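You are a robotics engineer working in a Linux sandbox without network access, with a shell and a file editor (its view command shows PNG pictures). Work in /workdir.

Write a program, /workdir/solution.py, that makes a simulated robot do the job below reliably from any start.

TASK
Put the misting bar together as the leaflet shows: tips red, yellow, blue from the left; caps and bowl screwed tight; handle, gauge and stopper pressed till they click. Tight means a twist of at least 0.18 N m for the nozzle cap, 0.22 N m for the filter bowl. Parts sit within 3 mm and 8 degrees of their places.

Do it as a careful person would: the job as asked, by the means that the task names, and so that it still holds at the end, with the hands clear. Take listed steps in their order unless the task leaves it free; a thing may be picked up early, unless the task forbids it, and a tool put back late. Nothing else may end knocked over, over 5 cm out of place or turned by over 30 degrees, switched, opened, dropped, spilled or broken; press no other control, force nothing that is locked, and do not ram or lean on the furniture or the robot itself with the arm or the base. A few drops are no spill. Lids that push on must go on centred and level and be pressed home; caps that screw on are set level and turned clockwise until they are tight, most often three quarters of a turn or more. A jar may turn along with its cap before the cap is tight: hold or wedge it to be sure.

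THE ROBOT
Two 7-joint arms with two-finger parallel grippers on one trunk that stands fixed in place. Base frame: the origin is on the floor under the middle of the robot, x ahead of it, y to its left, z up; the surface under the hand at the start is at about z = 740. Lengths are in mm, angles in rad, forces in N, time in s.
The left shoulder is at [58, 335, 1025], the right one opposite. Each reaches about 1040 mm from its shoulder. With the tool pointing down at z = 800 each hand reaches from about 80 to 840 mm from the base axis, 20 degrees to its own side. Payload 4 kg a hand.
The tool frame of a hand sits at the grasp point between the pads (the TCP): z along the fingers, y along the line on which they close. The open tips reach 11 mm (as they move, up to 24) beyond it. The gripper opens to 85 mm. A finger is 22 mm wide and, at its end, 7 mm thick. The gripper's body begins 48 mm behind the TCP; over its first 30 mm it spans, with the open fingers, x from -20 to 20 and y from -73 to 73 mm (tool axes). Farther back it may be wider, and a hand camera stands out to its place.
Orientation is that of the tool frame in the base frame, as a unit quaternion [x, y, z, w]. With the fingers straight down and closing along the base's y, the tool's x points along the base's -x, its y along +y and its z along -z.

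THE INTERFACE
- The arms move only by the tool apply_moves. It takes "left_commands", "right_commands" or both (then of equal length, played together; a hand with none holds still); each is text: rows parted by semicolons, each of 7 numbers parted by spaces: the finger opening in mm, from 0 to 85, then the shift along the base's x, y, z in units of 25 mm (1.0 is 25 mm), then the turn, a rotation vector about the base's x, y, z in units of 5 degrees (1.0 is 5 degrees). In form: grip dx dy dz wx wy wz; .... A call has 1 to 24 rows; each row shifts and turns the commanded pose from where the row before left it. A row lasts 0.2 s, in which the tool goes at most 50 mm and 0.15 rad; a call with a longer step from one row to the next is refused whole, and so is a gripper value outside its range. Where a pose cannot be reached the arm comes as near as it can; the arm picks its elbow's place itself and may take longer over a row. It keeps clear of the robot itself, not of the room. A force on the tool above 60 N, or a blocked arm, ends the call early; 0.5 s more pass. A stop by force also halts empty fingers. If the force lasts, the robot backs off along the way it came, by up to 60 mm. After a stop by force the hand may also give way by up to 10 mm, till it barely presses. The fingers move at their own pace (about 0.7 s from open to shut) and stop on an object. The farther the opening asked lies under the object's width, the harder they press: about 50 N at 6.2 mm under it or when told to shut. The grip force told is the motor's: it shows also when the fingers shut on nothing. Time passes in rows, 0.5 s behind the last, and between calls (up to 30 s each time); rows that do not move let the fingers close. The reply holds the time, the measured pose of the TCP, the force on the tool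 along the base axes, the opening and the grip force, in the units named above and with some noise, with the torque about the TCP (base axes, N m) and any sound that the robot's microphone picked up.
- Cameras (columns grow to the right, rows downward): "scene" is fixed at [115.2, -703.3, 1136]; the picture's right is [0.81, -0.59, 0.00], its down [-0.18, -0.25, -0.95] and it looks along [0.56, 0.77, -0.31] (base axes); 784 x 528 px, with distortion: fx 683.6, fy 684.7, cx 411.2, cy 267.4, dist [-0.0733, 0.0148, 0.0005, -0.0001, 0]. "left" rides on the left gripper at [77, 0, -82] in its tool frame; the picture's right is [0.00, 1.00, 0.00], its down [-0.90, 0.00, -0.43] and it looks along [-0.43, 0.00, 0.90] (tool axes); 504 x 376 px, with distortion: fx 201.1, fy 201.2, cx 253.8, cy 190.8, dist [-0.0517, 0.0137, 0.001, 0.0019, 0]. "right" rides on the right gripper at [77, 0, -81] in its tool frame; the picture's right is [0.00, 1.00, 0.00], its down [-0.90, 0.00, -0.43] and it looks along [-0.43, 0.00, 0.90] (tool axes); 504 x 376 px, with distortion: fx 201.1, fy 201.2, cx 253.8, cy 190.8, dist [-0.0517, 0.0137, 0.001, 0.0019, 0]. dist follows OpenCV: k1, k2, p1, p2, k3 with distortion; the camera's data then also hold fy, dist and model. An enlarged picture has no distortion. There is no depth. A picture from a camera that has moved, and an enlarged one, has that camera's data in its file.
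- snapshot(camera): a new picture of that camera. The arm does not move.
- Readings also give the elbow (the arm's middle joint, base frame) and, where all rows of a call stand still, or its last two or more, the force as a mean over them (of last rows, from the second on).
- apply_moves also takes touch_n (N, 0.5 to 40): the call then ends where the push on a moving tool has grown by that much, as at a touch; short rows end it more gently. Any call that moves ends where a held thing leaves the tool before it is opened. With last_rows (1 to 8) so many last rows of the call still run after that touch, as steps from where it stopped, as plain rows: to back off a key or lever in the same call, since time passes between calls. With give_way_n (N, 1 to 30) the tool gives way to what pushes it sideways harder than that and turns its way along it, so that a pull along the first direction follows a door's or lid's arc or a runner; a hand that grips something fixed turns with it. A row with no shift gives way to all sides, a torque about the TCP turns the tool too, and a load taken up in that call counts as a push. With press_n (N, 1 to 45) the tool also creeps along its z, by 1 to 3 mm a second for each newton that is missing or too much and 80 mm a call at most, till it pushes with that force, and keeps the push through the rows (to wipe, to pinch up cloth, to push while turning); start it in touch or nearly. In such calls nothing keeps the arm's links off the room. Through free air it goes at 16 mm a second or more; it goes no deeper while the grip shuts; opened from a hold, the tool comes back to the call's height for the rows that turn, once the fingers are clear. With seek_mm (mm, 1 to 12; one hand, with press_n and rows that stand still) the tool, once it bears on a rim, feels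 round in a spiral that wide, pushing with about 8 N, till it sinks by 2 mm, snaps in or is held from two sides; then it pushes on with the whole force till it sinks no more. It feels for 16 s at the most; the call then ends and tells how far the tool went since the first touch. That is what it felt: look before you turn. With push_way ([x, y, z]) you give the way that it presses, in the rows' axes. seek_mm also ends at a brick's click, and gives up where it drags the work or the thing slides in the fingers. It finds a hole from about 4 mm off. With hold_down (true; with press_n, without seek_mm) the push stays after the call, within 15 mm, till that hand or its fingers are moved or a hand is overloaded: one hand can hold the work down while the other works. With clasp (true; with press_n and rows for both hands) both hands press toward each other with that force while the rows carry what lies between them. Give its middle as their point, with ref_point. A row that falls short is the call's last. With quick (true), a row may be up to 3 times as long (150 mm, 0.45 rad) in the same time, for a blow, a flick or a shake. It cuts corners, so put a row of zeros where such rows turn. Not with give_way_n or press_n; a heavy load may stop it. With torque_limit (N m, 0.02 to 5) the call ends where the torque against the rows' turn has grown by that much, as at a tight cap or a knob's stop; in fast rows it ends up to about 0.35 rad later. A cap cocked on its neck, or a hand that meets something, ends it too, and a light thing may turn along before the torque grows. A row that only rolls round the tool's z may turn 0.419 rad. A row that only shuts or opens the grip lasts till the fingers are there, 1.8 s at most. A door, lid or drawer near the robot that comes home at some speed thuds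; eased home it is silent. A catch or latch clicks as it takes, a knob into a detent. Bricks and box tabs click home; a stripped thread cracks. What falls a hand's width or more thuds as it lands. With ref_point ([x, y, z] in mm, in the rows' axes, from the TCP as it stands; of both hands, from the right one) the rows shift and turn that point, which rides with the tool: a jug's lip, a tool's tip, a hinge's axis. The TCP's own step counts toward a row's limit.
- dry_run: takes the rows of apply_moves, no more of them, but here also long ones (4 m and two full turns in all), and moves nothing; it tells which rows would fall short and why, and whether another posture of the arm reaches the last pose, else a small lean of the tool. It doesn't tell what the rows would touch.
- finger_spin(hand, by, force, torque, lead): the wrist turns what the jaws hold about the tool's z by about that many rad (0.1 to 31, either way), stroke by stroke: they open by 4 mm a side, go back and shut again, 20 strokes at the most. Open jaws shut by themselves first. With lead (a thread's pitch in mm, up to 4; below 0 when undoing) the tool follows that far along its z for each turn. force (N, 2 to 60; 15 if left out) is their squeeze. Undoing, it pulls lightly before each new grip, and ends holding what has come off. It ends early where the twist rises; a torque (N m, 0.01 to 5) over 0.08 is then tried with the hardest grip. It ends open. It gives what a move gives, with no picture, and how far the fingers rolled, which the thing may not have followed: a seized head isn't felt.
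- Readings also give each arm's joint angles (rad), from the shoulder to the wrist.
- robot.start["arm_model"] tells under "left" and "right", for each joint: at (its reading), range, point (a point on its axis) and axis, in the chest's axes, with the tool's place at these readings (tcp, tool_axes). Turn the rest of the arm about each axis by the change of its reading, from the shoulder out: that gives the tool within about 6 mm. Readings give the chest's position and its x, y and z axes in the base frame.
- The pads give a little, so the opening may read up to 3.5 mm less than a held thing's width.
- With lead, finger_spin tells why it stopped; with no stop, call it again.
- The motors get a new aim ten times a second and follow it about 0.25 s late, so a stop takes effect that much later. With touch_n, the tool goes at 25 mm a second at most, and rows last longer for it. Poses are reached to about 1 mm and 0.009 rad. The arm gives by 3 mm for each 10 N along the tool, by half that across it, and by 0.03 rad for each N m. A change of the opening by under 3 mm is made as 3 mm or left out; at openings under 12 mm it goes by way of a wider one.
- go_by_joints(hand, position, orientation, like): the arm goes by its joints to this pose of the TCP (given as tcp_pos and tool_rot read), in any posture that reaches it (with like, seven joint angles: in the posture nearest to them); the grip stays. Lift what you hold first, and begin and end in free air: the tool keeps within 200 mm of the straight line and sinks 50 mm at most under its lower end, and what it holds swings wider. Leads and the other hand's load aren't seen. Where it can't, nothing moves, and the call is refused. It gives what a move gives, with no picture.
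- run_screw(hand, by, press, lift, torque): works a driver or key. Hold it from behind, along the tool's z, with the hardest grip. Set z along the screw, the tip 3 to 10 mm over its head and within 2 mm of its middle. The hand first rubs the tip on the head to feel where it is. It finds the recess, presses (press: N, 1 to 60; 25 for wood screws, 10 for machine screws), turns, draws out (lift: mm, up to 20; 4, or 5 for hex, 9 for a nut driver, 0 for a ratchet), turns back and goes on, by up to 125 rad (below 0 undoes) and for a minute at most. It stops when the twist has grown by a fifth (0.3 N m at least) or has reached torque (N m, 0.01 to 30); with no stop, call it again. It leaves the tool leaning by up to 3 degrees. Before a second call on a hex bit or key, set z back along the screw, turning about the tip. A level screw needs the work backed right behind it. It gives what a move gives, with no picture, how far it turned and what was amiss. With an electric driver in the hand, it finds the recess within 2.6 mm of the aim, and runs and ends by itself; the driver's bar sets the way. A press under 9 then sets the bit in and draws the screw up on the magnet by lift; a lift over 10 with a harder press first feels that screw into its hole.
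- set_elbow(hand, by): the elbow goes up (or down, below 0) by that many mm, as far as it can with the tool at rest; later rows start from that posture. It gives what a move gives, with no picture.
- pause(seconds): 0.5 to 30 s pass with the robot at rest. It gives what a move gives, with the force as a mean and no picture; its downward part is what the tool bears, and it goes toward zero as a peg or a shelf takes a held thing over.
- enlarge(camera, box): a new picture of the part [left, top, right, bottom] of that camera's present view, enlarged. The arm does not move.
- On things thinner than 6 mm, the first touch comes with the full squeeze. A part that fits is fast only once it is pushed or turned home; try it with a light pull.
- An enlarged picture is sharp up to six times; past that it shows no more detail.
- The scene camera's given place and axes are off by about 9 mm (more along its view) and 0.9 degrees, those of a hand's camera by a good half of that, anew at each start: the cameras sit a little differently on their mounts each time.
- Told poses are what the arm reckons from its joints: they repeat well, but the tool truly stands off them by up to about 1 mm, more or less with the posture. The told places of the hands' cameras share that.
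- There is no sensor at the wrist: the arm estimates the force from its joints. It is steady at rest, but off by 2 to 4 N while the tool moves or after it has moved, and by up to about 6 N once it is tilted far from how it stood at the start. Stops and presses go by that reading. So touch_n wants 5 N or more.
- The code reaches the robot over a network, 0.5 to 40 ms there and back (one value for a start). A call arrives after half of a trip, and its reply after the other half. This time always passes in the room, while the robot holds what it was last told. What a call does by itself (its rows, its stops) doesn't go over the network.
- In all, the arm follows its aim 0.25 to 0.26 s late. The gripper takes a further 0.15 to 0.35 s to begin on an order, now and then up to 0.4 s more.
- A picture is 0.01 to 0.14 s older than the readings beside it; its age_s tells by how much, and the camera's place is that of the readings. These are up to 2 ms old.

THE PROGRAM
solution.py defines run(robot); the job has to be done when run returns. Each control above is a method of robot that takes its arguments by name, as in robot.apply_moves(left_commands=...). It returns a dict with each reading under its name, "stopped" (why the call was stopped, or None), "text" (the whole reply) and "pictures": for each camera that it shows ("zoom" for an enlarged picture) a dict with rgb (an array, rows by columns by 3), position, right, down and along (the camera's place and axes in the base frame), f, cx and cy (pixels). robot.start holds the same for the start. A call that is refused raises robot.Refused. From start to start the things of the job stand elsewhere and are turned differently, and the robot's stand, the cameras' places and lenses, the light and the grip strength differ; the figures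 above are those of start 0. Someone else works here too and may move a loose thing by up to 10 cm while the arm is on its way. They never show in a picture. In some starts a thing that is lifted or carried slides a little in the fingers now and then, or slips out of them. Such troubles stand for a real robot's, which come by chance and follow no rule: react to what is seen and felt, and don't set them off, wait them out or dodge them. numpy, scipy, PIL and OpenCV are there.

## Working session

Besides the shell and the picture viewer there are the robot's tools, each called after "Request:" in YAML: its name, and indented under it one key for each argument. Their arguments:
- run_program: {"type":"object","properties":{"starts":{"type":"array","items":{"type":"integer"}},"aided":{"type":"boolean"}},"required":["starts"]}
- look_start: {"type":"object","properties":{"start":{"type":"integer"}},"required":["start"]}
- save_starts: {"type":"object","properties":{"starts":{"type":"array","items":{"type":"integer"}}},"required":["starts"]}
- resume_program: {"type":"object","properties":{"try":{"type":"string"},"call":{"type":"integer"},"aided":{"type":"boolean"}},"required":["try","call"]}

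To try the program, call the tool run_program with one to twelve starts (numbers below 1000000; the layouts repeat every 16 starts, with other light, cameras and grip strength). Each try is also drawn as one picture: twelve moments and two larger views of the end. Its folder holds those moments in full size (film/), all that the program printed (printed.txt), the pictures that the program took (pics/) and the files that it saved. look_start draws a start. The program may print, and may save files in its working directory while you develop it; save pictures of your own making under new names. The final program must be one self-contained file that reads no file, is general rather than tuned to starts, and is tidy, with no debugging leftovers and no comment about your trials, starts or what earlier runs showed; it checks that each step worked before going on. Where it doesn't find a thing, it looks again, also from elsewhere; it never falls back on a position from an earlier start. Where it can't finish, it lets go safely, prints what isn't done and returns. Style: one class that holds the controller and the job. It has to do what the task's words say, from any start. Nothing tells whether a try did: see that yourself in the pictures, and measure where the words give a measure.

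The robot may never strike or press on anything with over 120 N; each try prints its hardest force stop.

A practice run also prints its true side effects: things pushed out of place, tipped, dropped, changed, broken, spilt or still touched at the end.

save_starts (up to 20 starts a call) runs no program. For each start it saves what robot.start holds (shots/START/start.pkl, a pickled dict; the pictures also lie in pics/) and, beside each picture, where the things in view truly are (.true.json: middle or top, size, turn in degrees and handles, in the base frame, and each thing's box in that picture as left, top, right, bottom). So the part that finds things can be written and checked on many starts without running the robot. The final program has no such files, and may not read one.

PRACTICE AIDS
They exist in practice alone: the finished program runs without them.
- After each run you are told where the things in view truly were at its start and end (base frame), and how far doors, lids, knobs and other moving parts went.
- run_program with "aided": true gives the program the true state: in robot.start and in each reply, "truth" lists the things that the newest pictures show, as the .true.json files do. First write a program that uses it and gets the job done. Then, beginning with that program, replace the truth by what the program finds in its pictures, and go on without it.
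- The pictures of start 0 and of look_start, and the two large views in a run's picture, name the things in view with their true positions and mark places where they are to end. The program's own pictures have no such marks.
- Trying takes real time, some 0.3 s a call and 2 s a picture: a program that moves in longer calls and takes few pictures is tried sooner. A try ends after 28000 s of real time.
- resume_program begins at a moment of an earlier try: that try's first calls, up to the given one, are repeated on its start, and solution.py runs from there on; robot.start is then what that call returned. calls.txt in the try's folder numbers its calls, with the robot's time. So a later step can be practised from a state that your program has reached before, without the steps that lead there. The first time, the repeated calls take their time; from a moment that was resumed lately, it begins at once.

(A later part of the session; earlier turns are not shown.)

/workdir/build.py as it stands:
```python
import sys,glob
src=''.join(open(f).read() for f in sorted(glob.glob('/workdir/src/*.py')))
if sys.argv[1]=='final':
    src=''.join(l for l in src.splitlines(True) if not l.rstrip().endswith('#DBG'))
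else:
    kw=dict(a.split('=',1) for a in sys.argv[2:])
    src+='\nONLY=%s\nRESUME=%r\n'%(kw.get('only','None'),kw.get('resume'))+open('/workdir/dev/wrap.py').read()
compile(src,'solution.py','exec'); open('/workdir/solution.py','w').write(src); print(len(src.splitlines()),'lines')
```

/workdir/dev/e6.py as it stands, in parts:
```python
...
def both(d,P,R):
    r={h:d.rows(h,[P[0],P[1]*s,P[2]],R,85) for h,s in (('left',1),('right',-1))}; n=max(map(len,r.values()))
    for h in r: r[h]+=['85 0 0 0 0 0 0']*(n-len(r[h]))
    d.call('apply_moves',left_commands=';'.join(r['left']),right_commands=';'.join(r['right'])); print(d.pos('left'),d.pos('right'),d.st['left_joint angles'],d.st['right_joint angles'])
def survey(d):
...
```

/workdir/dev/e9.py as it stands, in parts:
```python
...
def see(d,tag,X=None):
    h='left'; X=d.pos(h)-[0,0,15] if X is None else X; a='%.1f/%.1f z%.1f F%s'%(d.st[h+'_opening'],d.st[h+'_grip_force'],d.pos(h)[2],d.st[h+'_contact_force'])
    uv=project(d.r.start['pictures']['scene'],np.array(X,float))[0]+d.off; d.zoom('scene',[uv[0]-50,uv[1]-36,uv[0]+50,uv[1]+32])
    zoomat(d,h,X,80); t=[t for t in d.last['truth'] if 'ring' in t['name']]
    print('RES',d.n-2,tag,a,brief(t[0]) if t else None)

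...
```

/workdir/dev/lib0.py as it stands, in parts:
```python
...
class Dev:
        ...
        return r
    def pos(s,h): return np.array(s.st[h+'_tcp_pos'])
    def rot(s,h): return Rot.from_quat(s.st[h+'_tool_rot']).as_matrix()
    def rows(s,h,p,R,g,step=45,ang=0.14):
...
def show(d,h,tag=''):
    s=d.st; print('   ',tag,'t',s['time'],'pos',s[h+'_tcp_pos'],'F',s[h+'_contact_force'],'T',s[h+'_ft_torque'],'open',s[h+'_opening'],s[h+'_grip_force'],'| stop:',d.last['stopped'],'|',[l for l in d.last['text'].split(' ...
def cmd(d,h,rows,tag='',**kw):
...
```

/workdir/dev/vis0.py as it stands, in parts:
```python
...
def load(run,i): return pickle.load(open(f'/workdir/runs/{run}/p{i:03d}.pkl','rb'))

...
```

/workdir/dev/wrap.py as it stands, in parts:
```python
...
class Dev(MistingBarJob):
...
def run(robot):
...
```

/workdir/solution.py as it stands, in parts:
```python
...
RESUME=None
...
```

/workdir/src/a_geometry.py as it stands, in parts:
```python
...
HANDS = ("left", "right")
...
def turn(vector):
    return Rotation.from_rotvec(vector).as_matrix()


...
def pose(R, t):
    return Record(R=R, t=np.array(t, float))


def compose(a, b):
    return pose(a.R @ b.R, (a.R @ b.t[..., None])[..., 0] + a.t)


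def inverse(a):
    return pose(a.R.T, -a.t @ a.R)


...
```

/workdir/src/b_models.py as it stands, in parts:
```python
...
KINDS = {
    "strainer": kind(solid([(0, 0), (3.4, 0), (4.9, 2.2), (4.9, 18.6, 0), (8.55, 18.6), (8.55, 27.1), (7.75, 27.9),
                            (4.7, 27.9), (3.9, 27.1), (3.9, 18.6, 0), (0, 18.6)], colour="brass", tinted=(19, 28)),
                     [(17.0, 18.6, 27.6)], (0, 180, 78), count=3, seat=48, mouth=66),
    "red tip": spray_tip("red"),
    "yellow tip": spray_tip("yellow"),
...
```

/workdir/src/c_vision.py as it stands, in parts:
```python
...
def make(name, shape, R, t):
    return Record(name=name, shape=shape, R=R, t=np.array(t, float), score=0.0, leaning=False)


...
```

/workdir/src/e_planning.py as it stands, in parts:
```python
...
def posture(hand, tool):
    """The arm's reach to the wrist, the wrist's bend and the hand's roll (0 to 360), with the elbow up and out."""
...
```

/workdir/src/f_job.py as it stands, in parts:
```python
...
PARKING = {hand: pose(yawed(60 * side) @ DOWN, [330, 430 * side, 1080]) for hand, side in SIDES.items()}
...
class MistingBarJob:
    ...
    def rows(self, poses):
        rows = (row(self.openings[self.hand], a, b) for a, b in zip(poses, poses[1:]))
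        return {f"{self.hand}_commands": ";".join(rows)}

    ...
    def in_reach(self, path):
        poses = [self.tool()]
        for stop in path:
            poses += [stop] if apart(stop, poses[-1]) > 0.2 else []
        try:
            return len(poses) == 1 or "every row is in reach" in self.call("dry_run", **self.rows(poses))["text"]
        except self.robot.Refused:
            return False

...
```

```bash
cd /workdir; cut -c1-260 runs/013_start1600/log.txt; grep -v "^      <" runs/013_start1605/log.txt | tail -12 | cut -c1-260
```

```text
4 5s r SURVEY
60 21s l calibrated 12 ([ 595.1 -148.2  740. ] h1.61) {'left': (array([ 0.8, -0.2,  9. ]), [0.03, -0.42, 0.25]), 'right': (array([3.2, 0.4, 3.8]), [-0.12, -0.0, 0.19])}
86 45s r calibrated 58 ([ 595.1 -145.   740. ] h1.79) {'left': (array([ 5. , -0.8,  8.9]), [0.11, -0.5, 0.06]), 'right': (array([6.3, 0.3, 3.9]), [-0.12, -0.03, 0.09])}
86 45s r calibrated 61 ([ 595.1 -144.8  740. ] h1.83) {'left': (array([ 5.6, -0.9,  9.5]), [0.11, -0.57, 0.06]), 'right': (array([6.2, 0.5, 4.2]), [-0.09, 0.02, 0.07])}
86 45s r surroundings [<white tray [ 724.9 -130.2  751.5] t0 h2 s0.87>
      <blue tray [702.6 316.  758. ] t0 h-3 s0.87>
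      <leaflet [908.3 123.6 872. ] t28 h3 s0.89>]
86 45s r parts [<stopper [494.2 271.8 747.3] t90 h-158 s0.90 |err[-0.8 -0.2  0.3] t90 y-161>
      <gauge [492.2 350.6 761.1] t0 h15 s0.90 |err[-0.8  0.6  0.1] t0 y-75>
      <handle [784.9 223.  749.1] t0 h32 s0.88 |err[-1.1  0.   0.1] t0 y-148>
      <strainer [ 542.6 -130.2  753.9] t1 h-0 s0.83 |err[-0.4 -0.2 -0.1] t0 y-3>
      <cartridge [439.9 226.6 768.9] t0 h-0 s0.82 |err[-1.1 -0.4 -0.1] t0 y106>
      <blue tip [ 609.8 -242.1  751.9] t0 h-0 s0.81 |err[-1.2 -0.1 -0.1] t0 y-110>
      <strainer [ 381.9 -137.5  754.1] t0 h-0 s0.81 |err[-1.1  0.5  0.1] t0 y-40>
      <yellow tip [614.1   5.9 763.7] t0 h-0 s0.80 |err[-0.9 -0.1 -0.3] t0 y-42>
      <strainer [ 855.1 -126.1  753.8] t1 h-0 s0.80 |err[-0.9 -0.1 -0.2] t0 y141>
      <cap [ 666.  -343.1  752.3] t0 h0 s0.78 |err[-1.  -0.1  0.3] t0 y-79>
      <bowl [497.8 581.2 764.6] t91 h172 s0.78 |err[-1.2  0.2  0.6] t91 y80>
      <green tip [ 697.7 -103.   769.7] t0 h-0 s0.77 |err[-1.3 -0.  -0.3] t0 y-88>
      <cap [484.   51.8 752.4] t0 h-0 s0.77 |err[-1.  -0.2  0.4] t0 y-56>
      <cap [ 433.7 -224.7  752.4] t0 h-0 s0.74 |err[-0.3  0.3  0.4] t0 y179>
      <ring [704.6 383.2 777.5] t1 h-5 s0.73 |err[-1.4 -0.8  1.5] t0 y-93>
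      <red tip [ 644.1 -151.9  752.1] t180 h180 s0.76 |err[-0.9 -0.9  0.1] t180 y-160>]
86 45s r === STEP strainer nozzle 1 real 161 cpu 28
87 45s r way right 0.58 failed 0 ([ 381.9 -137.7  784.1] sl0@90 yaw-90) ([588.4  66.1 831.9] sl0@0 yaw-118)
90 76s r CRASH Traceback (most recent call last):
  File "solution.py", line 1832, in carry_out
    try: MistingBarJob.carry_out(self, name, where)
         ~~~~~~~~~~~~~~~~~~~~~~~^^^^^^^^^^^^^^^^^^^
  File "solution.py", line 1732, in carry_out
    seat = self.place(name, where)
  File "solution.py", line 1638, in place
    target = self.move(*self.plan(parts, seat))
  File "solution.py", line 1593, in move
    self.take(part, way)
    ~~~~~~~~~^^^^^^^^^^^
  File "solution.py", line 1549, in take
    part, way.take = self.confirm(part, way.take)
                     ~~~~~~~~~~~~^^^^^^^^^^^^^^^^
  File "solution.py", line 1454, in confirm
    seen = recognise(part, [self.look(middle(part), part.shape.span + 25)], self.heights(part))
  File "solution.py", line 792, in recognise
    return max([same, *filter(None, rivals)], key=lambda option: option.score + 0.05 * (option is same))
               ^^^^^^^^^^^^^^^^^^^^^^^^^^^^^
  File "solution.py", line 791, in <genexpr>
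    rivals = (identify(part.name, middle(part), views, heights, (tilt,)) for tilt in KINDS[part.name].rests)
              ~~~~~~~~^^^^^^^^^^^^^^^^^^^^^^^^^^^^^^^^^^^^^^^^^^^^^^^^^^
  File "solution.py", line 765, in identify
    model, levels = KINDS[name], levels_near(heights, spot)
                                 ~~~~~~~~~~~^^^^^^^^^^^^^^^
  File "solution.py", line 726, in levels_near
    patch = heights[cells(spot + lattice(*[np.arange(-14, 15.0)] * 2))].round()
                          ~~~~~^~~~~~~~~~~~~~~~~~~~~~~~~~~~~~~~~~~~~~
ValueError: operands could not be broadcast together with shapes (3,) (841,2) 

strainer for nozzle 1: CRASH 
                          ~~~~~^~~~~~~~~~~~~~~~~~~~~~~~~~~~~~~~~~~~~~
ValueError: operands could not be broadcast together with shapes (3,) (841,2) 

Not done: strainer at nozzle 1, strainer at nozzle 2, strainer at nozzle 3, red tip at nozzle 1, yellow tip at nozzle 2, blue tip at nozzle 3, cap at nozzle 1, cap at nozzle 2, cap at nozzle 3, ring at filter, cartridge at filter, bowl at filter, handle at val
93 80s r END real 231 cpu 30
                                 ~~~~~~~~~~~^^^^^^^^^^^^^^^
  File "solution.py", line 726, in levels_near
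    patch = heights[cells(spot + lattice(*[np.arange(-14, 15.0)] * 2))].round()
                          ~~~~~^~~~~~~~~~~~~~~~~~~~~~~~~~~~~~~~~~~~~~
ValueError: operands could not be broadcast together with shapes (3,) (841,2) 

stopper for drain: CRASH 
                          ~~~~~^~~~~~~~~~~~~~~~~~~~~~~~~~~~~~~~~~~~~~
ValueError: operands could not be broadcast together with shapes (3,) (841,2) 

Not done: strainer at nozzle 1, strainer at nozzle 2, strainer at nozzle 3, red tip at nozzle 1, yellow tip at nozzle 2, blue tip at nozzle 3, cap at nozzle 1, cap at nozzle 2, cap at nozzle 3, ring at filter, cartridge at filter, bowl at filter, handle at val
105 97s l END real 269 cpu 35
```

```bash
cd /workdir && sed -i 's/patch = heights\[cells(spot + lattice/patch = heights[cells(spot[:2] + lattice/' src/d_search.py && cat > dev/smoke.py <<'E'
import sys,os,glob,random,subprocess
run_dir=sys.argv[1]; flaky=float(sys.argv[2]) if len(sys.argv)>2 else 0
src=''.join(open(f).read() for f in sorted(glob.glob('/workdir/src/*.py')))+'\nONLY=None\nRESUME=%r\n'%sorted(glob.glob('/workdir/runs/%s/state*'%run_dir))[0]+open('/workdir/dev/wrap.py').read()
os.makedirs('/tmp/smoke_start0',exist_ok=True); os.chdir('/tmp/smoke_start0'); open('s.py','w').write(src)
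exec(compile(src,'/tmp/smoke_start0/s.py','exec'))
import gzip; st=pickle.load(gzip.open(RESUME)); W=[0]
class Fake:
    class Refused(Exception): pass
    def __init__(s):
        s.p={h:pose(PARKING[h].R,PARKING[h].t) for h in HANDS}; s.o=dict.fromkeys(HANDS,85.); s.t=0; s.start=s.rep()
    def rep(s,text='',**k):
        r=dict(time=s.t,stopped=None,text=text,**k)
        for h in HANDS:
            r.update({h+'_tcp_pos':s.p[h].t,h+'_tool_rot':Rotation.from_matrix(s.p[h].R).as_quat(),h+'_opening':max(s.o[h],W[0]),h+'_grip_force':20*(s.o[h]<W[0]),h+'_contact_force':[0,0,0],h+'_ft_torque':[0,0,.5],h+'_joint angles':[0]*6+[np.radians(posture(h,s.p[h])[2]-180)]})
        return r
    def apply_moves(s,**k):
        for h in HANDS:
            if h+'_commands' in k:
                rows=[np.array(r.split(),float) for r in k[h+'_commands'].split(';')]; assert 1<=len(rows)<=24,len(rows)
                for r in rows:
                    assert np.linalg.norm(r[1:4])*25<=50 and (np.radians(5*np.linalg.norm(r[4:]))<=.15 or abs(r[6])*5<24 and np.abs(r[1:6]).max()<.01) and 0<=r[0]<=85,r
                    s.o[h]=r[0]; s.p[h]=pose(turn(np.radians(5*r[4:]))@s.p[h].R,s.p[h].t+25*r[1:4]); s.t+=.2
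        s.t+=.5; return s.rep('heard: snap' if k.get('press_n',0)>30 else '')
    def dry_run(s,**k):
        assert len(list(k.values())[0].split(';'))<=24; return s.rep('every row is in reach' if random.random()>flaky else 'no')
    def go_by_joints(s,hand,**k): s.p[hand]=PARKING[hand]; return s.rep()
    def pic(s,camera):
        f=st['first'][camera]; c=compose(s.p[camera],compose(inverse(f.tool),pose(f.told_axes,f.told_eye)))
        return dict(rgb=np.random.randint(90,120,(376,504,3)).astype(np.uint8),f=600,cx=252,cy=188,position=c.t,right=c.R[:,0],down=c.R[:,1],along=c.R[:,2])
    def enlarge(s,camera,box): assert 0<=box[0]<box[2]<=504 and 0<=box[1]<box[3]<=376,box; return s.rep(pictures={'zoom':s.pic(camera)})
    def snapshot(s,camera): return s.rep(pictures={camera:s.pic(camera)})
_refine,_sweep,_dial=refine,sweep,read_dial
def refine(thing,*a,**k):
    r=_refine(thing,*a,**k); r.R,r.t,r.score=thing.R,thing.t,(.9 if random.random()>flaky else .2); return r
def sweep(things,views,shifts,*a): return _sweep(things,views,shifts*0,*a)
def read_dial(g,v): R,s=g.R,g.score; _dial(g,v); g.R,g.score=R,s
_take,_screw=Dev.take,Dev.screw
def take(self,part,way): W[0]=way.width; _take(self,part,way)
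def screw(self,seat): W[0]=KINDS[seat.name].grips[0][0]; _screw(self,seat); W[0]=0
Dev.take,Dev.screw=take,screw
def find_parts(views,known,h):
    out=[]
    for n,R,t,l in st['loose']:
        if sum(p.name==n for p in known+out)<KINDS[n].count and all(np.linalg.norm(p.t-t)>9 for p in known): out.append(make(n,KINDS[n].shape,R,t))
    return out
def find_behind(*a): return None
run(Fake())
E
time python3 dev/smoke.py 013_start1600; grep -A14 CRASH /tmp/smoke_start0/log.txt | cut -c1-200 | head -60; grep STEP /tmp/smoke_start0/log.txt | cut -c1-60 | paste -s
```

```text
0 mishaps; The misting bar is complete.
86 0s r === STEP strainer nozzle 1 real 0 cpu 1	102 16s r === STEP strainer nozzle 2 real 3 cpu 4	118 30s r === STEP strainer nozzle 3 real 4 cpu 5	134 45s r === STEP red tip nozzle 1 real 5 cpu 5	166 82s r === STEP yellow tip nozzle 2 real 12 cpu 13	182 97s r === STEP blue tip nozzle 3 real 13 cpu 14	198 112s r === STEP cap nozzle 1 real 16 cpu 16	228 144s r === STEP cap nozzle 2 real 19 cpu 19	259 180s r === STEP cap nozzle 3 real 21 cpu 21	290 216s r === STEP ring filter real 22 cpu 23	317 246s l === STEP cartridge filter real 23 cpu 23	334 266s l === STEP bowl filter real 25 cpu 25	366 310s l === STEP handle valve real 27 cpu 27	392 335s l === STEP gauge gauge real 28 cpu 29	420 373s l === STEP stopper drain real 30 cpu 31
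real	0m35.358s
user	0m33.746s
sys	0m0.975s
```

```bash
cd /workdir && (python3 dev/smoke.py 013_start1605 0.25; grep -A14 CRASH /tmp/smoke_start0/log.txt | cut -c1-200 | head -40; grep -E "^[a-z ]+ for " /tmp/smoke_start0/log.txt | sed 's/.*: //' | sort | uniq -c); python3 build.py dev "only=[{'n':['nozzle 1'],'m':['nozzle 2'],'o':['nozzle 3'],'f':['filter'],'c':['valve','gauge','drain']}[k] for k in 'nnfcfcmnonncfnnf']"
```

```text
15 mishaps; Not done: cap at nozzle 2
     12 it isn't where it was
      3 the arm can't get there
1849 lines
```

Request:
run_program:
  starts: [1600,1601,1602,1603,1604,1605]
  aided: true

```text
start 1600: the program ran to its end; ended at 264 s after 202 calls; force stops 0; side effects: none; picture: runs/014_start1600/film.png
truly, at the start (base frame, mm): nozzle strainer middle [543.0, -130.0, 754.0], turned -3.0 degrees; nozzle strainer middle [856.0, -126.0, 754.0], turned 141.0 degrees; nozzle strainer middle [383.0, -138.0, 754.0], turned -40.0 degrees; red spray tip middle [645.0, -151.0, 752.0], turned -160.0 degrees; yellow spray tip middle [615.0, 6.0, 764.0], turned -42.0 degrees; blue spray tip middle [611.0, -242.0, 752.0], turned -110.0 degrees; sealing ring middle [706.0, 384.0, 776.0], turned -93.0 degrees; filter cartridge middle [441.0, 227.0, 769.0], turned 106.0 degrees; nozzle cap middle [434.0, -225.0, 752.0], turned 179.0 degrees; nozzle cap middle [667.0, -343.0, 752.0], turned -79.0 degrees; nozzle cap middle [485.0, 52.0, 752.0], turned -56.0 degrees; filter bowl middle [499.0, 581.0, 764.0], turned 80.0 degrees; valve handle middle [786.0, 223.0, 749.0], turned -148.0 degrees; pressure gauge middle [493.0, 350.0, 761.0], turned -75.0 degrees; drain stopper middle [495.0, 272.0, 747.0], turned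 -161.0 degrees; gauge holder middle [703.0, 316.0, 758.0], turned -93.0 degrees
truly, at the end (base frame, mm): nozzle strainer middle [543.0, -130.0, 754.0], turned -3.0 degrees; nozzle strainer middle [856.0, -126.0, 754.0], turned 141.0 degrees; nozzle strainer middle [589.0, 66.0, 802.0], turned -68.0 degrees; red spray tip middle [589.0, 65.0, 822.0], turned -61.0 degrees; yellow spray tip middle [615.0, 6.0, 764.0], turned -42.0 degrees; blue spray tip middle [611.0, -242.0, 752.0], turned -110.0 degrees; sealing ring middle [706.0, 384.0, 776.0], turned -93.0 degrees; filter cartridge middle [441.0, 227.0, 769.0], turned 106.0 degrees; nozzle cap middle [434.0, -225.0, 752.0], turned 179.0 degrees; nozzle cap middle [667.0, -343.0, 752.0], turned -79.0 degrees; nozzle cap middle [589.0, 66.0, 810.0], turned -66.0 degrees; filter bowl middle [499.0, 581.0, 764.0], turned 80.0 degrees; valve handle middle [786.0, 223.0, 749.0], turned -148.0 degrees; pressure gauge middle [493.0, 350.0, 761.0], turned -75.0 degrees; drain stopper middle [495.0, 272.0, 747.0], turned -161.0 degrees
0 mishaps;

start 1601: the program ran to its end; ended at 255 s after 217 calls; force stops 0; side effects: none; picture: runs/014_start1601/film.png
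truly, at the start (base frame, mm): nozzle strainer middle [731.0, -88.0, 754.0], turned 29.0 degrees; nozzle strainer middle [827.0, 187.0, 754.0], turned 110.0 degrees; nozzle strainer middle [828.0, -26.0, 754.0], turned 21.0 degrees; red spray tip middle [659.0, -288.0, 748.0], turned 106.0 degrees; yellow spray tip middle [753.0, -136.0, 752.0], turned 116.0 degrees; blue spray tip middle [798.0, -373.0, 752.0], turned -105.0 degrees; sealing ring middle [722.0, 216.0, 776.0], turned -72.0 degrees; filter cartridge middle [500.0, 196.0, 769.0], turned -177.0 degrees; nozzle cap middle [536.0, -403.0, 752.0], turned -51.0 degrees; nozzle cap middle [624.0, -338.0, 752.0], turned 11.0 degrees; nozzle cap middle [879.0, 4.0, 752.0], turned 9.0 degrees; filter bowl middle [764.0, 351.0, 764.0], turned 25.0 degrees; valve handle middle [543.0, -72.0, 749.0], turned -132.0 degrees; pressure gauge middle [486.0, 454.0, 761.0], turned -167.0 degrees; drain stopper middle [936.0, -91.0, 747.0], turned 58.0 degrees; gauge holder middle [744.0, 151.0, 758.0], turned -72.0 degrees
truly, at the end (base frame, mm): nozzle strainer middle [827.0, 187.0, 754.0], turned 110.0 degrees; nozzle strainer middle [828.0, -26.0, 754.0], turned 21.0 degrees; red spray tip middle [670.0, -55.0, 822.0], turned -46.0 degrees; yellow spray tip middle [753.0, -136.0, 752.0], turned 116.0 degrees; blue spray tip middle [798.0, -373.0, 752.0], turned -105.0 degrees; sealing ring middle [722.0, 216.0, 776.0], turned -72.0 degrees; filter cartridge middle [500.0, 196.0, 769.0], turned -177.0 degrees; nozzle cap middle [536.0, -403.0, 752.0], turned -51.0 degrees; nozzle cap middle [669.0, -55.0, 810.0], turned 22.0 degrees; nozzle cap middle [879.0, 4.0, 752.0], turned 9.0 degrees; filter bowl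 middle [764.0, 351.0, 764.0], turned 25.0 degrees; valve handle middle [543.0, -72.0, 749.0], turned -132.0 degrees; pressure gauge middle [486.0, 454.0, 761.0], turned -167.0 degrees; drain stopper middle [936.0, -91.0, 747.0], turned 58.0 degrees
1 mishaps;

start 1602: the program ran to its end; ended at 184 s after 256 calls; force stops 0; side effects: none; picture: runs/014_start1602/film.png
truly, at the start (base frame, mm): nozzle strainer middle [440.0, -307.0, 754.0], turned -132.0 degrees; nozzle strainer middle [457.0, -539.0, 754.0], turned -168.0 degrees; nozzle strainer middle [772.0, -212.0, 754.0], turned 126.0 degrees; red spray tip middle [760.0, -424.0, 748.0], turned 82.0 degrees; yellow spray tip middle [765.0, -341.0, 752.0], turned -142.0 degrees; blue spray tip middle [665.0, -525.0, 752.0], turned 88.0 degrees; sealing ring middle [754.0, 4.0, 776.0], turned -91.0 degrees; filter cartridge middle [493.0, 52.0, 769.0], turned 114.0 degrees; nozzle cap middle [468.0, -199.0, 752.0], turned -59.0 degrees; nozzle cap middle [537.0, -427.0, 752.0], turned 3.0 degrees; nozzle cap middle [735.0, -506.0, 752.0], turned -162.0 degrees; filter bowl middle [541.0, 242.0, 764.0], turned 55.0 degrees; valve handle middle [648.0, -186.0, 749.0], turned 172.0 degrees; pressure gauge middle [662.0, -91.0, 761.0], turned 170.0 degrees; drain stopper middle [701.0, -238.0, 747.0], turned 136.0 degrees; green spray tip middle [632.0, -348.0, 770.0], turned -99.0 degrees
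truly, at the end (base frame, mm): nozzle strainer middle [440.0, -307.0, 754.0], turned -132.0 degrees; nozzle strainer middle [457.0, -539.0, 754.0], turned -168.0 degrees; nozzle strainer middle [772.0, -212.0, 754.0], turned 126.0 degrees; red spray tip middle [760.0, -424.0, 748.0], turned 82.0 degrees; yellow spray tip middle [765.0, -341.0, 752.0], turned -142.0 degrees; blue spray tip middle [665.0, -525.0, 752.0], turned 88.0 degrees; sealing ring middle [754.0, 4.0, 776.0], turned -91.0 degrees; filter cartridge middle [493.0, 52.0, 769.0], turned 114.0 degrees; nozzle cap middle [468.0, -199.0, 752.0], turned -59.0 degrees; nozzle cap middle [537.0, -427.0, 752.0], turned 3.0 degrees; nozzle cap middle [735.0, -506.0, 752.0], turned -162.0 degrees; filter bowl middle [541.0, 242.0, 764.0], turned 55.0 degrees; valve handle middle [648.0, -186.0, 749.0], turned 172.0 degrees; pressure gauge middle [662.0, -91.0, 761.0], turned 170.0 degrees; drain stopper middle [701.0, -238.0, 747.0], turned 136.0 degrees; green spray tip middle [632.0, -348.0, 770.0], turned -99.0 degrees
9 mishaps;

start 1603: the program ran to its end; ended at 598 s after 697 calls; force stops 0; side effects: none; picture: runs/014_start1603/film.png
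truly, at the start (base frame, mm): nozzle strainer middle [489.0, -143.0, 754.0], turned -41.0 degrees; nozzle strainer middle [751.0, -10.0, 754.0], turned -52.0 degrees; nozzle strainer middle [571.0, -329.0, 754.0], turned -48.0 degrees; red spray tip middle [596.0, -268.0, 748.0], turned -163.0 degrees; yellow spray tip middle [719.0, -51.0, 752.0], turned -169.0 degrees; blue spray tip middle [808.0, -315.0, 752.0], turned 54.0 degrees; sealing ring middle [758.0, 280.0, 776.0], turned -92.0 degrees; filter cartridge middle [563.0, 254.0, 769.0], turned 30.0 degrees; nozzle cap middle [846.0, -150.0, 752.0], turned -127.0 degrees; nozzle cap middle [536.0, -246.0, 752.0], turned -161.0 degrees; nozzle cap middle [481.0, 53.0, 752.0], turned -99.0 degrees; filter bowl middle [488.0, 332.0, 764.0], turned 71.0 degrees; valve handle middle [524.0, 164.0, 749.0], turned 58.0 degrees; pressure gauge middle [768.0, 47.0, 761.0], turned 86.0 degrees; drain stopper middle [701.0, 70.0, 747.0], turned 29.0 degrees; gauge holder middle [756.0, 212.0, 758.0], turned -92.0 degrees
truly, at the end (base frame, mm): nozzle strainer middle [489.0, -143.0, 754.0], turned -41.0 degrees; nozzle strainer middle [751.0, -10.0, 754.0], turned -52.0 degrees; nozzle strainer middle [571.0, -329.0, 754.0], turned -48.0 degrees; red spray tip middle [596.0, -268.0, 748.0], turned -163.0 degrees; yellow spray tip middle [719.0, -51.0, 752.0], turned -169.0 degrees; blue spray tip middle [808.0, -315.0, 752.0], turned 54.0 degrees; sealing ring middle [758.0, 280.0, 776.0], turned -92.0 degrees; filter cartridge middle [563.0, 254.0, 769.0], turned 30.0 degrees; nozzle cap middle [846.0, -150.0, 752.0], turned -127.0 degrees; nozzle cap middle [536.0, -246.0, 752.0], turned -161.0 degrees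; nozzle cap middle [481.0, 53.0, 752.0], turned -99.0 degrees; filter bowl middle [488.0, 332.0, 764.0], turned 71.0 degrees; valve handle middle [624.0, 131.0, 805.0], turned 88.0 degrees; pressure gauge middle [622.0, 64.0, 810.0], turned -91.0 degrees; drain stopper middle [613.0, -220.0, 804.0], turned -135.0 degrees
18 mishaps;

start 1604: the program ran to its end; ended at 195 s after 264 calls; force stops 0; side effects: none; picture: runs/014_start1604/film.png
truly, at the start (base frame, mm): nozzle strainer middle [489.0, 84.0, 753.0], turned 161.0 degrees; nozzle strainer middle [483.0, -174.0, 754.0], turned -33.0 degrees; nozzle strainer middle [730.0, 170.0, 754.0], turned 150.0 degrees; red spray tip middle [690.0, -325.0, 752.0], turned -16.0 degrees; yellow spray tip middle [764.0, -120.0, 752.0], turned -172.0 degrees; blue spray tip middle [639.0, -361.0, 752.0], turned -102.0 degrees; sealing ring middle [637.0, 314.0, 776.0], turned -84.0 degrees; filter cartridge middle [520.0, 304.0, 769.0], turned 76.0 degrees; nozzle cap middle [350.0, -113.0, 752.0], turned -35.0 degrees; nozzle cap middle [289.0, -178.0, 752.0], turned 88.0 degrees; nozzle cap middle [459.0, -63.0, 752.0], turned -82.0 degrees; filter bowl middle [757.0, 406.0, 764.0], turned 146.0 degrees; valve handle middle [719.0, 304.0, 749.0], turned 10.0 degrees; pressure gauge middle [438.0, 64.0, 761.0], turned -161.0 degrees; drain stopper middle [443.0, 159.0, 747.0], turned 7.0 degrees; gauge holder middle [644.0, 246.0, 758.0], turned -84.0 degrees
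truly, at the end (base frame, mm): nozzle strainer middle [489.0, 84.0, 753.0], turned 161.0 degrees; nozzle strainer middle [483.0, -174.0, 754.0], turned -33.0 degrees; nozzle strainer middle [730.0, 170.0, 754.0], turned 150.0 degrees; red spray tip middle [690.0, -325.0, 752.0], turned -16.0 degrees; yellow spray tip middle [764.0, -120.0, 752.0], turned -172.0 degrees; blue spray tip middle [639.0, -361.0, 752.0], turned -102.0 degrees; sealing ring middle [637.0, 314.0, 776.0], turned -84.0 degrees; filter cartridge middle [520.0, 304.0, 769.0], turned 76.0 degrees; nozzle cap middle [350.0, -113.0, 752.0], turned -35.0 degrees; nozzle cap middle [289.0, -178.0, 752.0], turned 88.0 degrees; nozzle cap middle [459.0, -63.0, 752.0], turned -82.0 degrees; filter bowl middle [757.0, 406.0, 764.0], turned 146.0 degrees; valve handle middle [719.0, 304.0, 749.0], turned 10.0 degrees; pressure gauge middle [438.0, 64.0, 761.0], turned -161.0 degrees; drain stopper middle [443.0, 159.0, 747.0], turned 7.0 degrees
9 mishaps;

start 1605: the program ran to its end; ended at 756 s after 971 calls; force stops 0; side effects: none; picture: runs/014_start1605/film.png
truly, at the start (base frame, mm): nozzle strainer middle [828.0, -152.0, 754.0], turned 24.0 degrees; nozzle strainer middle [493.0, 14.0, 754.0], turned -77.0 degrees; nozzle strainer middle [674.0, -273.0, 754.0], turned 127.0 degrees; red spray tip middle [693.0, -197.0, 752.0], turned 124.0 degrees; yellow spray tip middle [682.0, -63.0, 752.0], turned 93.0 degrees; blue spray tip middle [856.0, -215.0, 752.0], turned -146.0 degrees; sealing ring middle [729.0, 277.0, 776.0], turned -106.0 degrees; filter cartridge middle [471.0, 333.0, 769.0], turned 22.0 degrees; nozzle cap middle [771.0, -384.0, 752.0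], turned 64.0 degrees; nozzle cap middle [566.0, -348.0, 752.0], turned -146.0 degrees; nozzle cap middle [624.0, -328.0, 752.0], turned 109.0 degrees; filter bowl middle [375.0, 186.0, 764.0], turned -141.0 degrees; valve handle middle [553.0, 352.0, 749.0], turned 127.0 degrees; pressure gauge middle [491.0, 136.0, 761.0], turned 152.0 degrees; drain stopper middle [809.0, 62.0, 747.0], turned -129.0 degrees; gauge holder middle [710.0, 211.0, 758.0], turned -106.0 degrees
truly, at the end (base frame, mm): nozzle strainer middle [828.0, -152.0, 754.0], turned 24.0 degrees; nozzle strainer middle [493.0, 14.0, 754.0], turned -77.0 degrees; nozzle strainer middle [674.0, -273.0, 754.0], turned 127.0 degrees; red spray tip middle [693.0, -197.0, 752.0], turned 124.0 degrees; yellow spray tip middle [682.0, -63.0, 752.0], turned 93.0 degrees; blue spray tip middle [856.0, -215.0, 752.0], turned -146.0 degrees; filter cartridge middle [471.0, 333.0, 769.0], turned 22.0 degrees; nozzle cap middle [771.0, -384.0, 752.0], turned 64.0 degrees; nozzle cap middle [566.0, -348.0, 752.0], turned -146.0 degrees; nozzle cap middle [624.0, -328.0, 752.0], turned 109.0 degrees; filter bowl middle [375.0, 186.0, 764.0], turned -141.0 degrees; valve handle middle [578.0, 136.0, 804.0], turned 99.0 degrees; pressure gauge middle [588.0, 70.0, 809.0], turned -82.0 degrees; drain stopper middle [626.0, -211.0, 804.0], turned -63.0 degrees
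19 mishaps;
```

```bash
cd /workdir; ls runs | tail -12; wc -l runs/014_start160*/log.txt; cut -c1-220 runs/014_start1602/log.txt | head -80
```

```text
012_start400
012_start416
012_start432
013_start1600
013_start1602
013_start1605
014_start1600
014_start1601
014_start1602
014_start1603
014_start1604
014_start1605
   93 runs/014_start1600/log.txt
   91 runs/014_start1601/log.txt
   72 runs/014_start1602/log.txt
  252 runs/014_start1603/log.txt
   72 runs/014_start1604/log.txt
  348 runs/014_start1605/log.txt
  928 total
5 13s r SURVEY
61 28s l calibrated 12 ([ 544.5 -359.1  740. ] h-9.96) {'left': (array([-2.5,  2.7,  3.4]), [-0.48, -0.01, -0.64]), 'right': (array([  0. ,   2.4, -11.8]), [0.21, -0.37, -0.12])}
87 52s r calibrated 64 ([ 543.5 -359.3  740. ] h-10.02) {'left': (array([-3.8,  3.9,  3.2]), [-0.27, 0.04, -0.5]), 'right': (array([  0.2,   1.8, -12.4]), [0.27, -0.46, -0.09])}
87 52s r calibrated 65 ([ 543.5 -359.4  740. ] h-10.02) {'left': (array([-3.8,  3.8,  3.2]), [-0.28, 0.04, -0.51]), 'right': (array([  0.3,   1.9, -12.4]), [0.29, -0.47, -0.09])}
87 52s r surroundings [<white tray [ 652.7 -379.1  751.5] t0 h-9 s0.90>
      <blue tray [752.4 -63.6 758. ] t0 h-1 s0.88>
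      <leaflet [ 902.6 -200.2  872. ] t28 h-11 s0.89>]
87 52s r parts [<stopper [ 700.5 -237.8  747.2] t90 h137 s0.87 |err[-0.5  0.2  0.2] t90 y136>
      <gauge [661.3 -91.  760.9] t1 h-98 s0.86 |err[-0.7 -0.  -0.1] t0 y170>
      <handle [ 646.9 -186.   749.3] t1 h171 s0.86 |err[-1.1  0.   0.3] t0 y172>
      <cap [ 734.2 -506.2  752.3] t0 h-1 s0.84 |err[-0.8 -0.2  0.3] t0 y-162>
      <strainer [ 456.6 -538.5  754. ] t1 h-0 s0.80 |err[-0.4  0.5 -0. ] t0 y-168>
      <blue tip [ 664.1 -524.6  751.9] t0 h1 s0.80 |err[-0.9  0.4 -0.1] t0 y88>
      <cartridge [493.1  52.1 768.9] t0 h-1 s0.79 |err[ 0.1  0.1 -0.1] t0 y114>
      <strainer [ 771.6 -212.   753.9] t1 h0 s0.79 |err[-0.4  0.  -0.1] t0 y126>
      <cap [ 536.3 -426.9  752.4] t0 h-0 s0.78 |err[-0.7  0.1  0.4] t0 y3>
      <cap [ 467.7 -198.8  752.3] t0 h0 s0.77 |err[-0.3  0.2  0.3] t0 y-59>
      <green tip [ 630.9 -347.1  769.8] t0 h-0 s0.76 |err[-1.1  0.9 -0.2] t0 y-99>
      <bowl [540.7 242.5 764.5] t91 h145 s0.75 |err[-0.3  0.5  0.5] t91 y55>
      <strainer [ 439.2 -306.7  754.1] t0 h0 s0.73 |err[-0.8  0.3  0.1] t0 y-132>
      <ring [752.9   4.4 776. ] t1 h0 s0.72 |err[-1.1  0.4 -0. ] t0 y-91>
      <yellow tip [ 764.9 -340.7  751.9] t0 h-0 s0.72 |err[-0.1  0.3 -0.1] t0 y-142>
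      <red tip [ 759.2 -424.   748.3] t102 h-4 s0.81 |err[-0.8  0.   0.3] t102 y82>]
87 52s r === STEP ring filter real 227 cpu 29
88 52s r way right 0.19 failed 0 ([772.6  15.7 797.1] sl24@30 yaw-150) None
91 81s r confirm <ring [752.9   4.4 776. ] t1 h0 s0.72 |err[-1.1  0.4 -0. ] t0 y-91> <ring [746.9  -1.6 776. ] t1 h0 s0.00 |err[-7.1 -5.6 -0. ] t0 y-91>
ring for filter: it isn't where it was
93 83s r way right 4.13 failed 0 ([719.3 -15.  954. ] sl18@30 yaw-150) None
102 84s r way right 5.39 failed 0 ([667.3   4.4 938.8] sl18@-0 yaw-0) None
110 89s r found nearby [<ring [752.7   4.6 777.7] t1 h0 s0.74 |err[-1.3  0.6  1.7] t0 y-91>]
111 89s r way right 0.19 failed 0 ([772.4  16.  798.8] sl24@30 yaw-150) None
114 95s r confirm <ring [752.7   4.6 777.7] t1 h0 s0.74 |err[-1.3  0.6  1.7] t0 y-91> <ring [746.7  -1.4 777.7] t1 h0 s0.00 |err[-7.3 -5.4  1.7] t0 y-91>
ring for filter: it isn't where it was
116 97s r way right 4.13 failed 0 ([719.2 -14.7 954. ] sl18@30 yaw-150) None
125 98s r way right 5.39 failed 0 ([667.1   4.6 938.8] sl18@-0 yaw-0) None
133 103s r found nearby [<ring [752.9   4.6 776. ] t1 h-0 s0.75 |err[-1.1  0.6 -0. ] t0 y-91>]
134 103s r way right 0.19 failed 0 ([772.6  16.  797.1] sl24@30 yaw-150) None
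137 109s r confirm <ring [752.9   4.6 776. ] t1 h-0 s0.75 |err[-1.1  0.6 -0. ] t0 y-91> <ring [746.9  -1.4 776. ] t1 h-0 s0.00 |err[-7.1 -5.4 -0. ] t0 y-91>
ring for filter: it isn't where it was
139 110s r way right 4.14 failed 0 ([719.3 -14.8 954. ] sl18@30 yaw-150) None
148 112s r way right 5.38 failed 0 ([667.3   4.6 938.8] sl18@-0 yaw-0) None
156 117s r found nearby [<ring [752.8   4.6 777.6] t1 h0 s0.75 |err[-1.2  0.6  1.6] t0 y-91>]
157 117s r way right 0.19 failed 0 ([772.4  15.9 798.7] sl24@30 yaw-150) None
160 123s r confirm <ring [752.8   4.6 777.6] t1 h0 s0.75 |err[-1.2  0.6  1.6] t0 y-91> <ring [746.8  -1.4 777.6] t1 h0 s0.00 |err[-7.2 -5.4  1.6] t0 y-91>
ring for filter: it isn't where it was
162 124s r way right 4.13 failed 0 ([719.2 -14.8 954. ] sl18@30 yaw-150) None
171 126s r way right 5.38 failed 0 ([667.2   4.6 938.8] sl18@-0 yaw-0) None
179 131s r found nearby [<ring [752.7   4.5 777.7] t1 h0 s0.75 |err[-1.3  0.5  1.7] t0 y-91>]
180 131s r way right 0.19 failed 0 ([772.4  15.8 798.8] sl24@30 yaw-150) None
183 136s r confirm <ring [752.7   4.5 777.7] t1 h0 s0.75 |err[-1.3  0.5  1.7] t0 y-91> <ring [746.7  -1.5 777.7] t1 h0 s0.00 |err[-7.3 -5.5  1.7] t0 y-91>
ring for filter: it isn't where it was
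185 138s r way right 4.13 failed 0 ([719.1 -14.9 954. ] sl18@30 yaw-150) None
194 139s r way right 5.38 failed 0 ([667.1   4.5 938.8] sl18@-0 yaw-0) None
202 144s r found nearby [<ring [752.8   4.7 777.7] t1 h0 s0.74 |err[-1.2  0.7  1.7] t0 y-91>]
203 144s r way right 0.19 failed 0 ([772.4  16.1 798.8] sl24@30 yaw-150) None
206 150s r confirm <ring [752.8   4.7 777.7] t1 h0 s0.74 |err[-1.2  0.7  1.7] t0 y-91> <ring [746.8  -1.3 777.7] t1 h0 s0.00 |err[-7.2 -5.3  1.7] t0 y-91>
ring for filter: it isn't where it was
208 152s r way right 4.14 failed 0 ([719.2 -14.7 954. ] sl18@30 yaw-150) None
217 153s r way right 5.38 failed 0 ([667.2   4.7 938.8] sl18@-0 yaw-0) None
225 158s r found nearby [<ring [753.    4.7 776. ] t1 h0 s0.75 |err[-1.   0.7 -0. ] t0 y-91>]
226 158s r way right 0.19 failed 0 ([772.7  16.  797.1] sl24@30 yaw-150) None
229 164s r confirm <ring [753.    4.7 776. ] t1 h0 s0.75 |err[-1.   0.7 -0. ] t0 y-91> <ring [747.   -1.3 776. ] t1 h0 s0.00 |err[-7.  -5.3 -0. ] t0 y-91>
ring for filter: it isn't where it was
231 166s r way right 4.14 failed 0 ([710.6  -5.6 953. ] sl18@30 yaw-120) None
240 167s r way right 5.14 failed 0 ([722.5 -72.9 939.8] sl18@60 yaw90) None
248 173s r found nearby [<ring [753.    4.1 777.7] t0 h0 s0.74 |err[-1.   0.1  1.7] t0 y-91>]
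249 173s r way right 0.19 failed 0 ([772.6  15.5 798.8] sl24@30 yaw-150) None
252 177s r confirm <ring [753.    4.1 777.7] t0 h0 s0.74 |err[-1.   0.1  1.7] t0 y-91> <ring [747.   -1.9 777.7] t0 h0 s0.00 |err[-7.  -5.9  1.7] t0 y-91>
ring for filter: it isn't where it was
ring for filter: it couldn't be put in its place
Not done: strainer at nozzle 1, strainer at nozzle 2, strainer at nozzle 3, red tip at nozzle 1, yellow tip at nozzle 2, blue tip at nozzle 3, cap at nozzle 1, cap at nozzle 2, cap at nozzle 3, ring at filter, cartridge 
256 184s r END real 620 cpu 37
```

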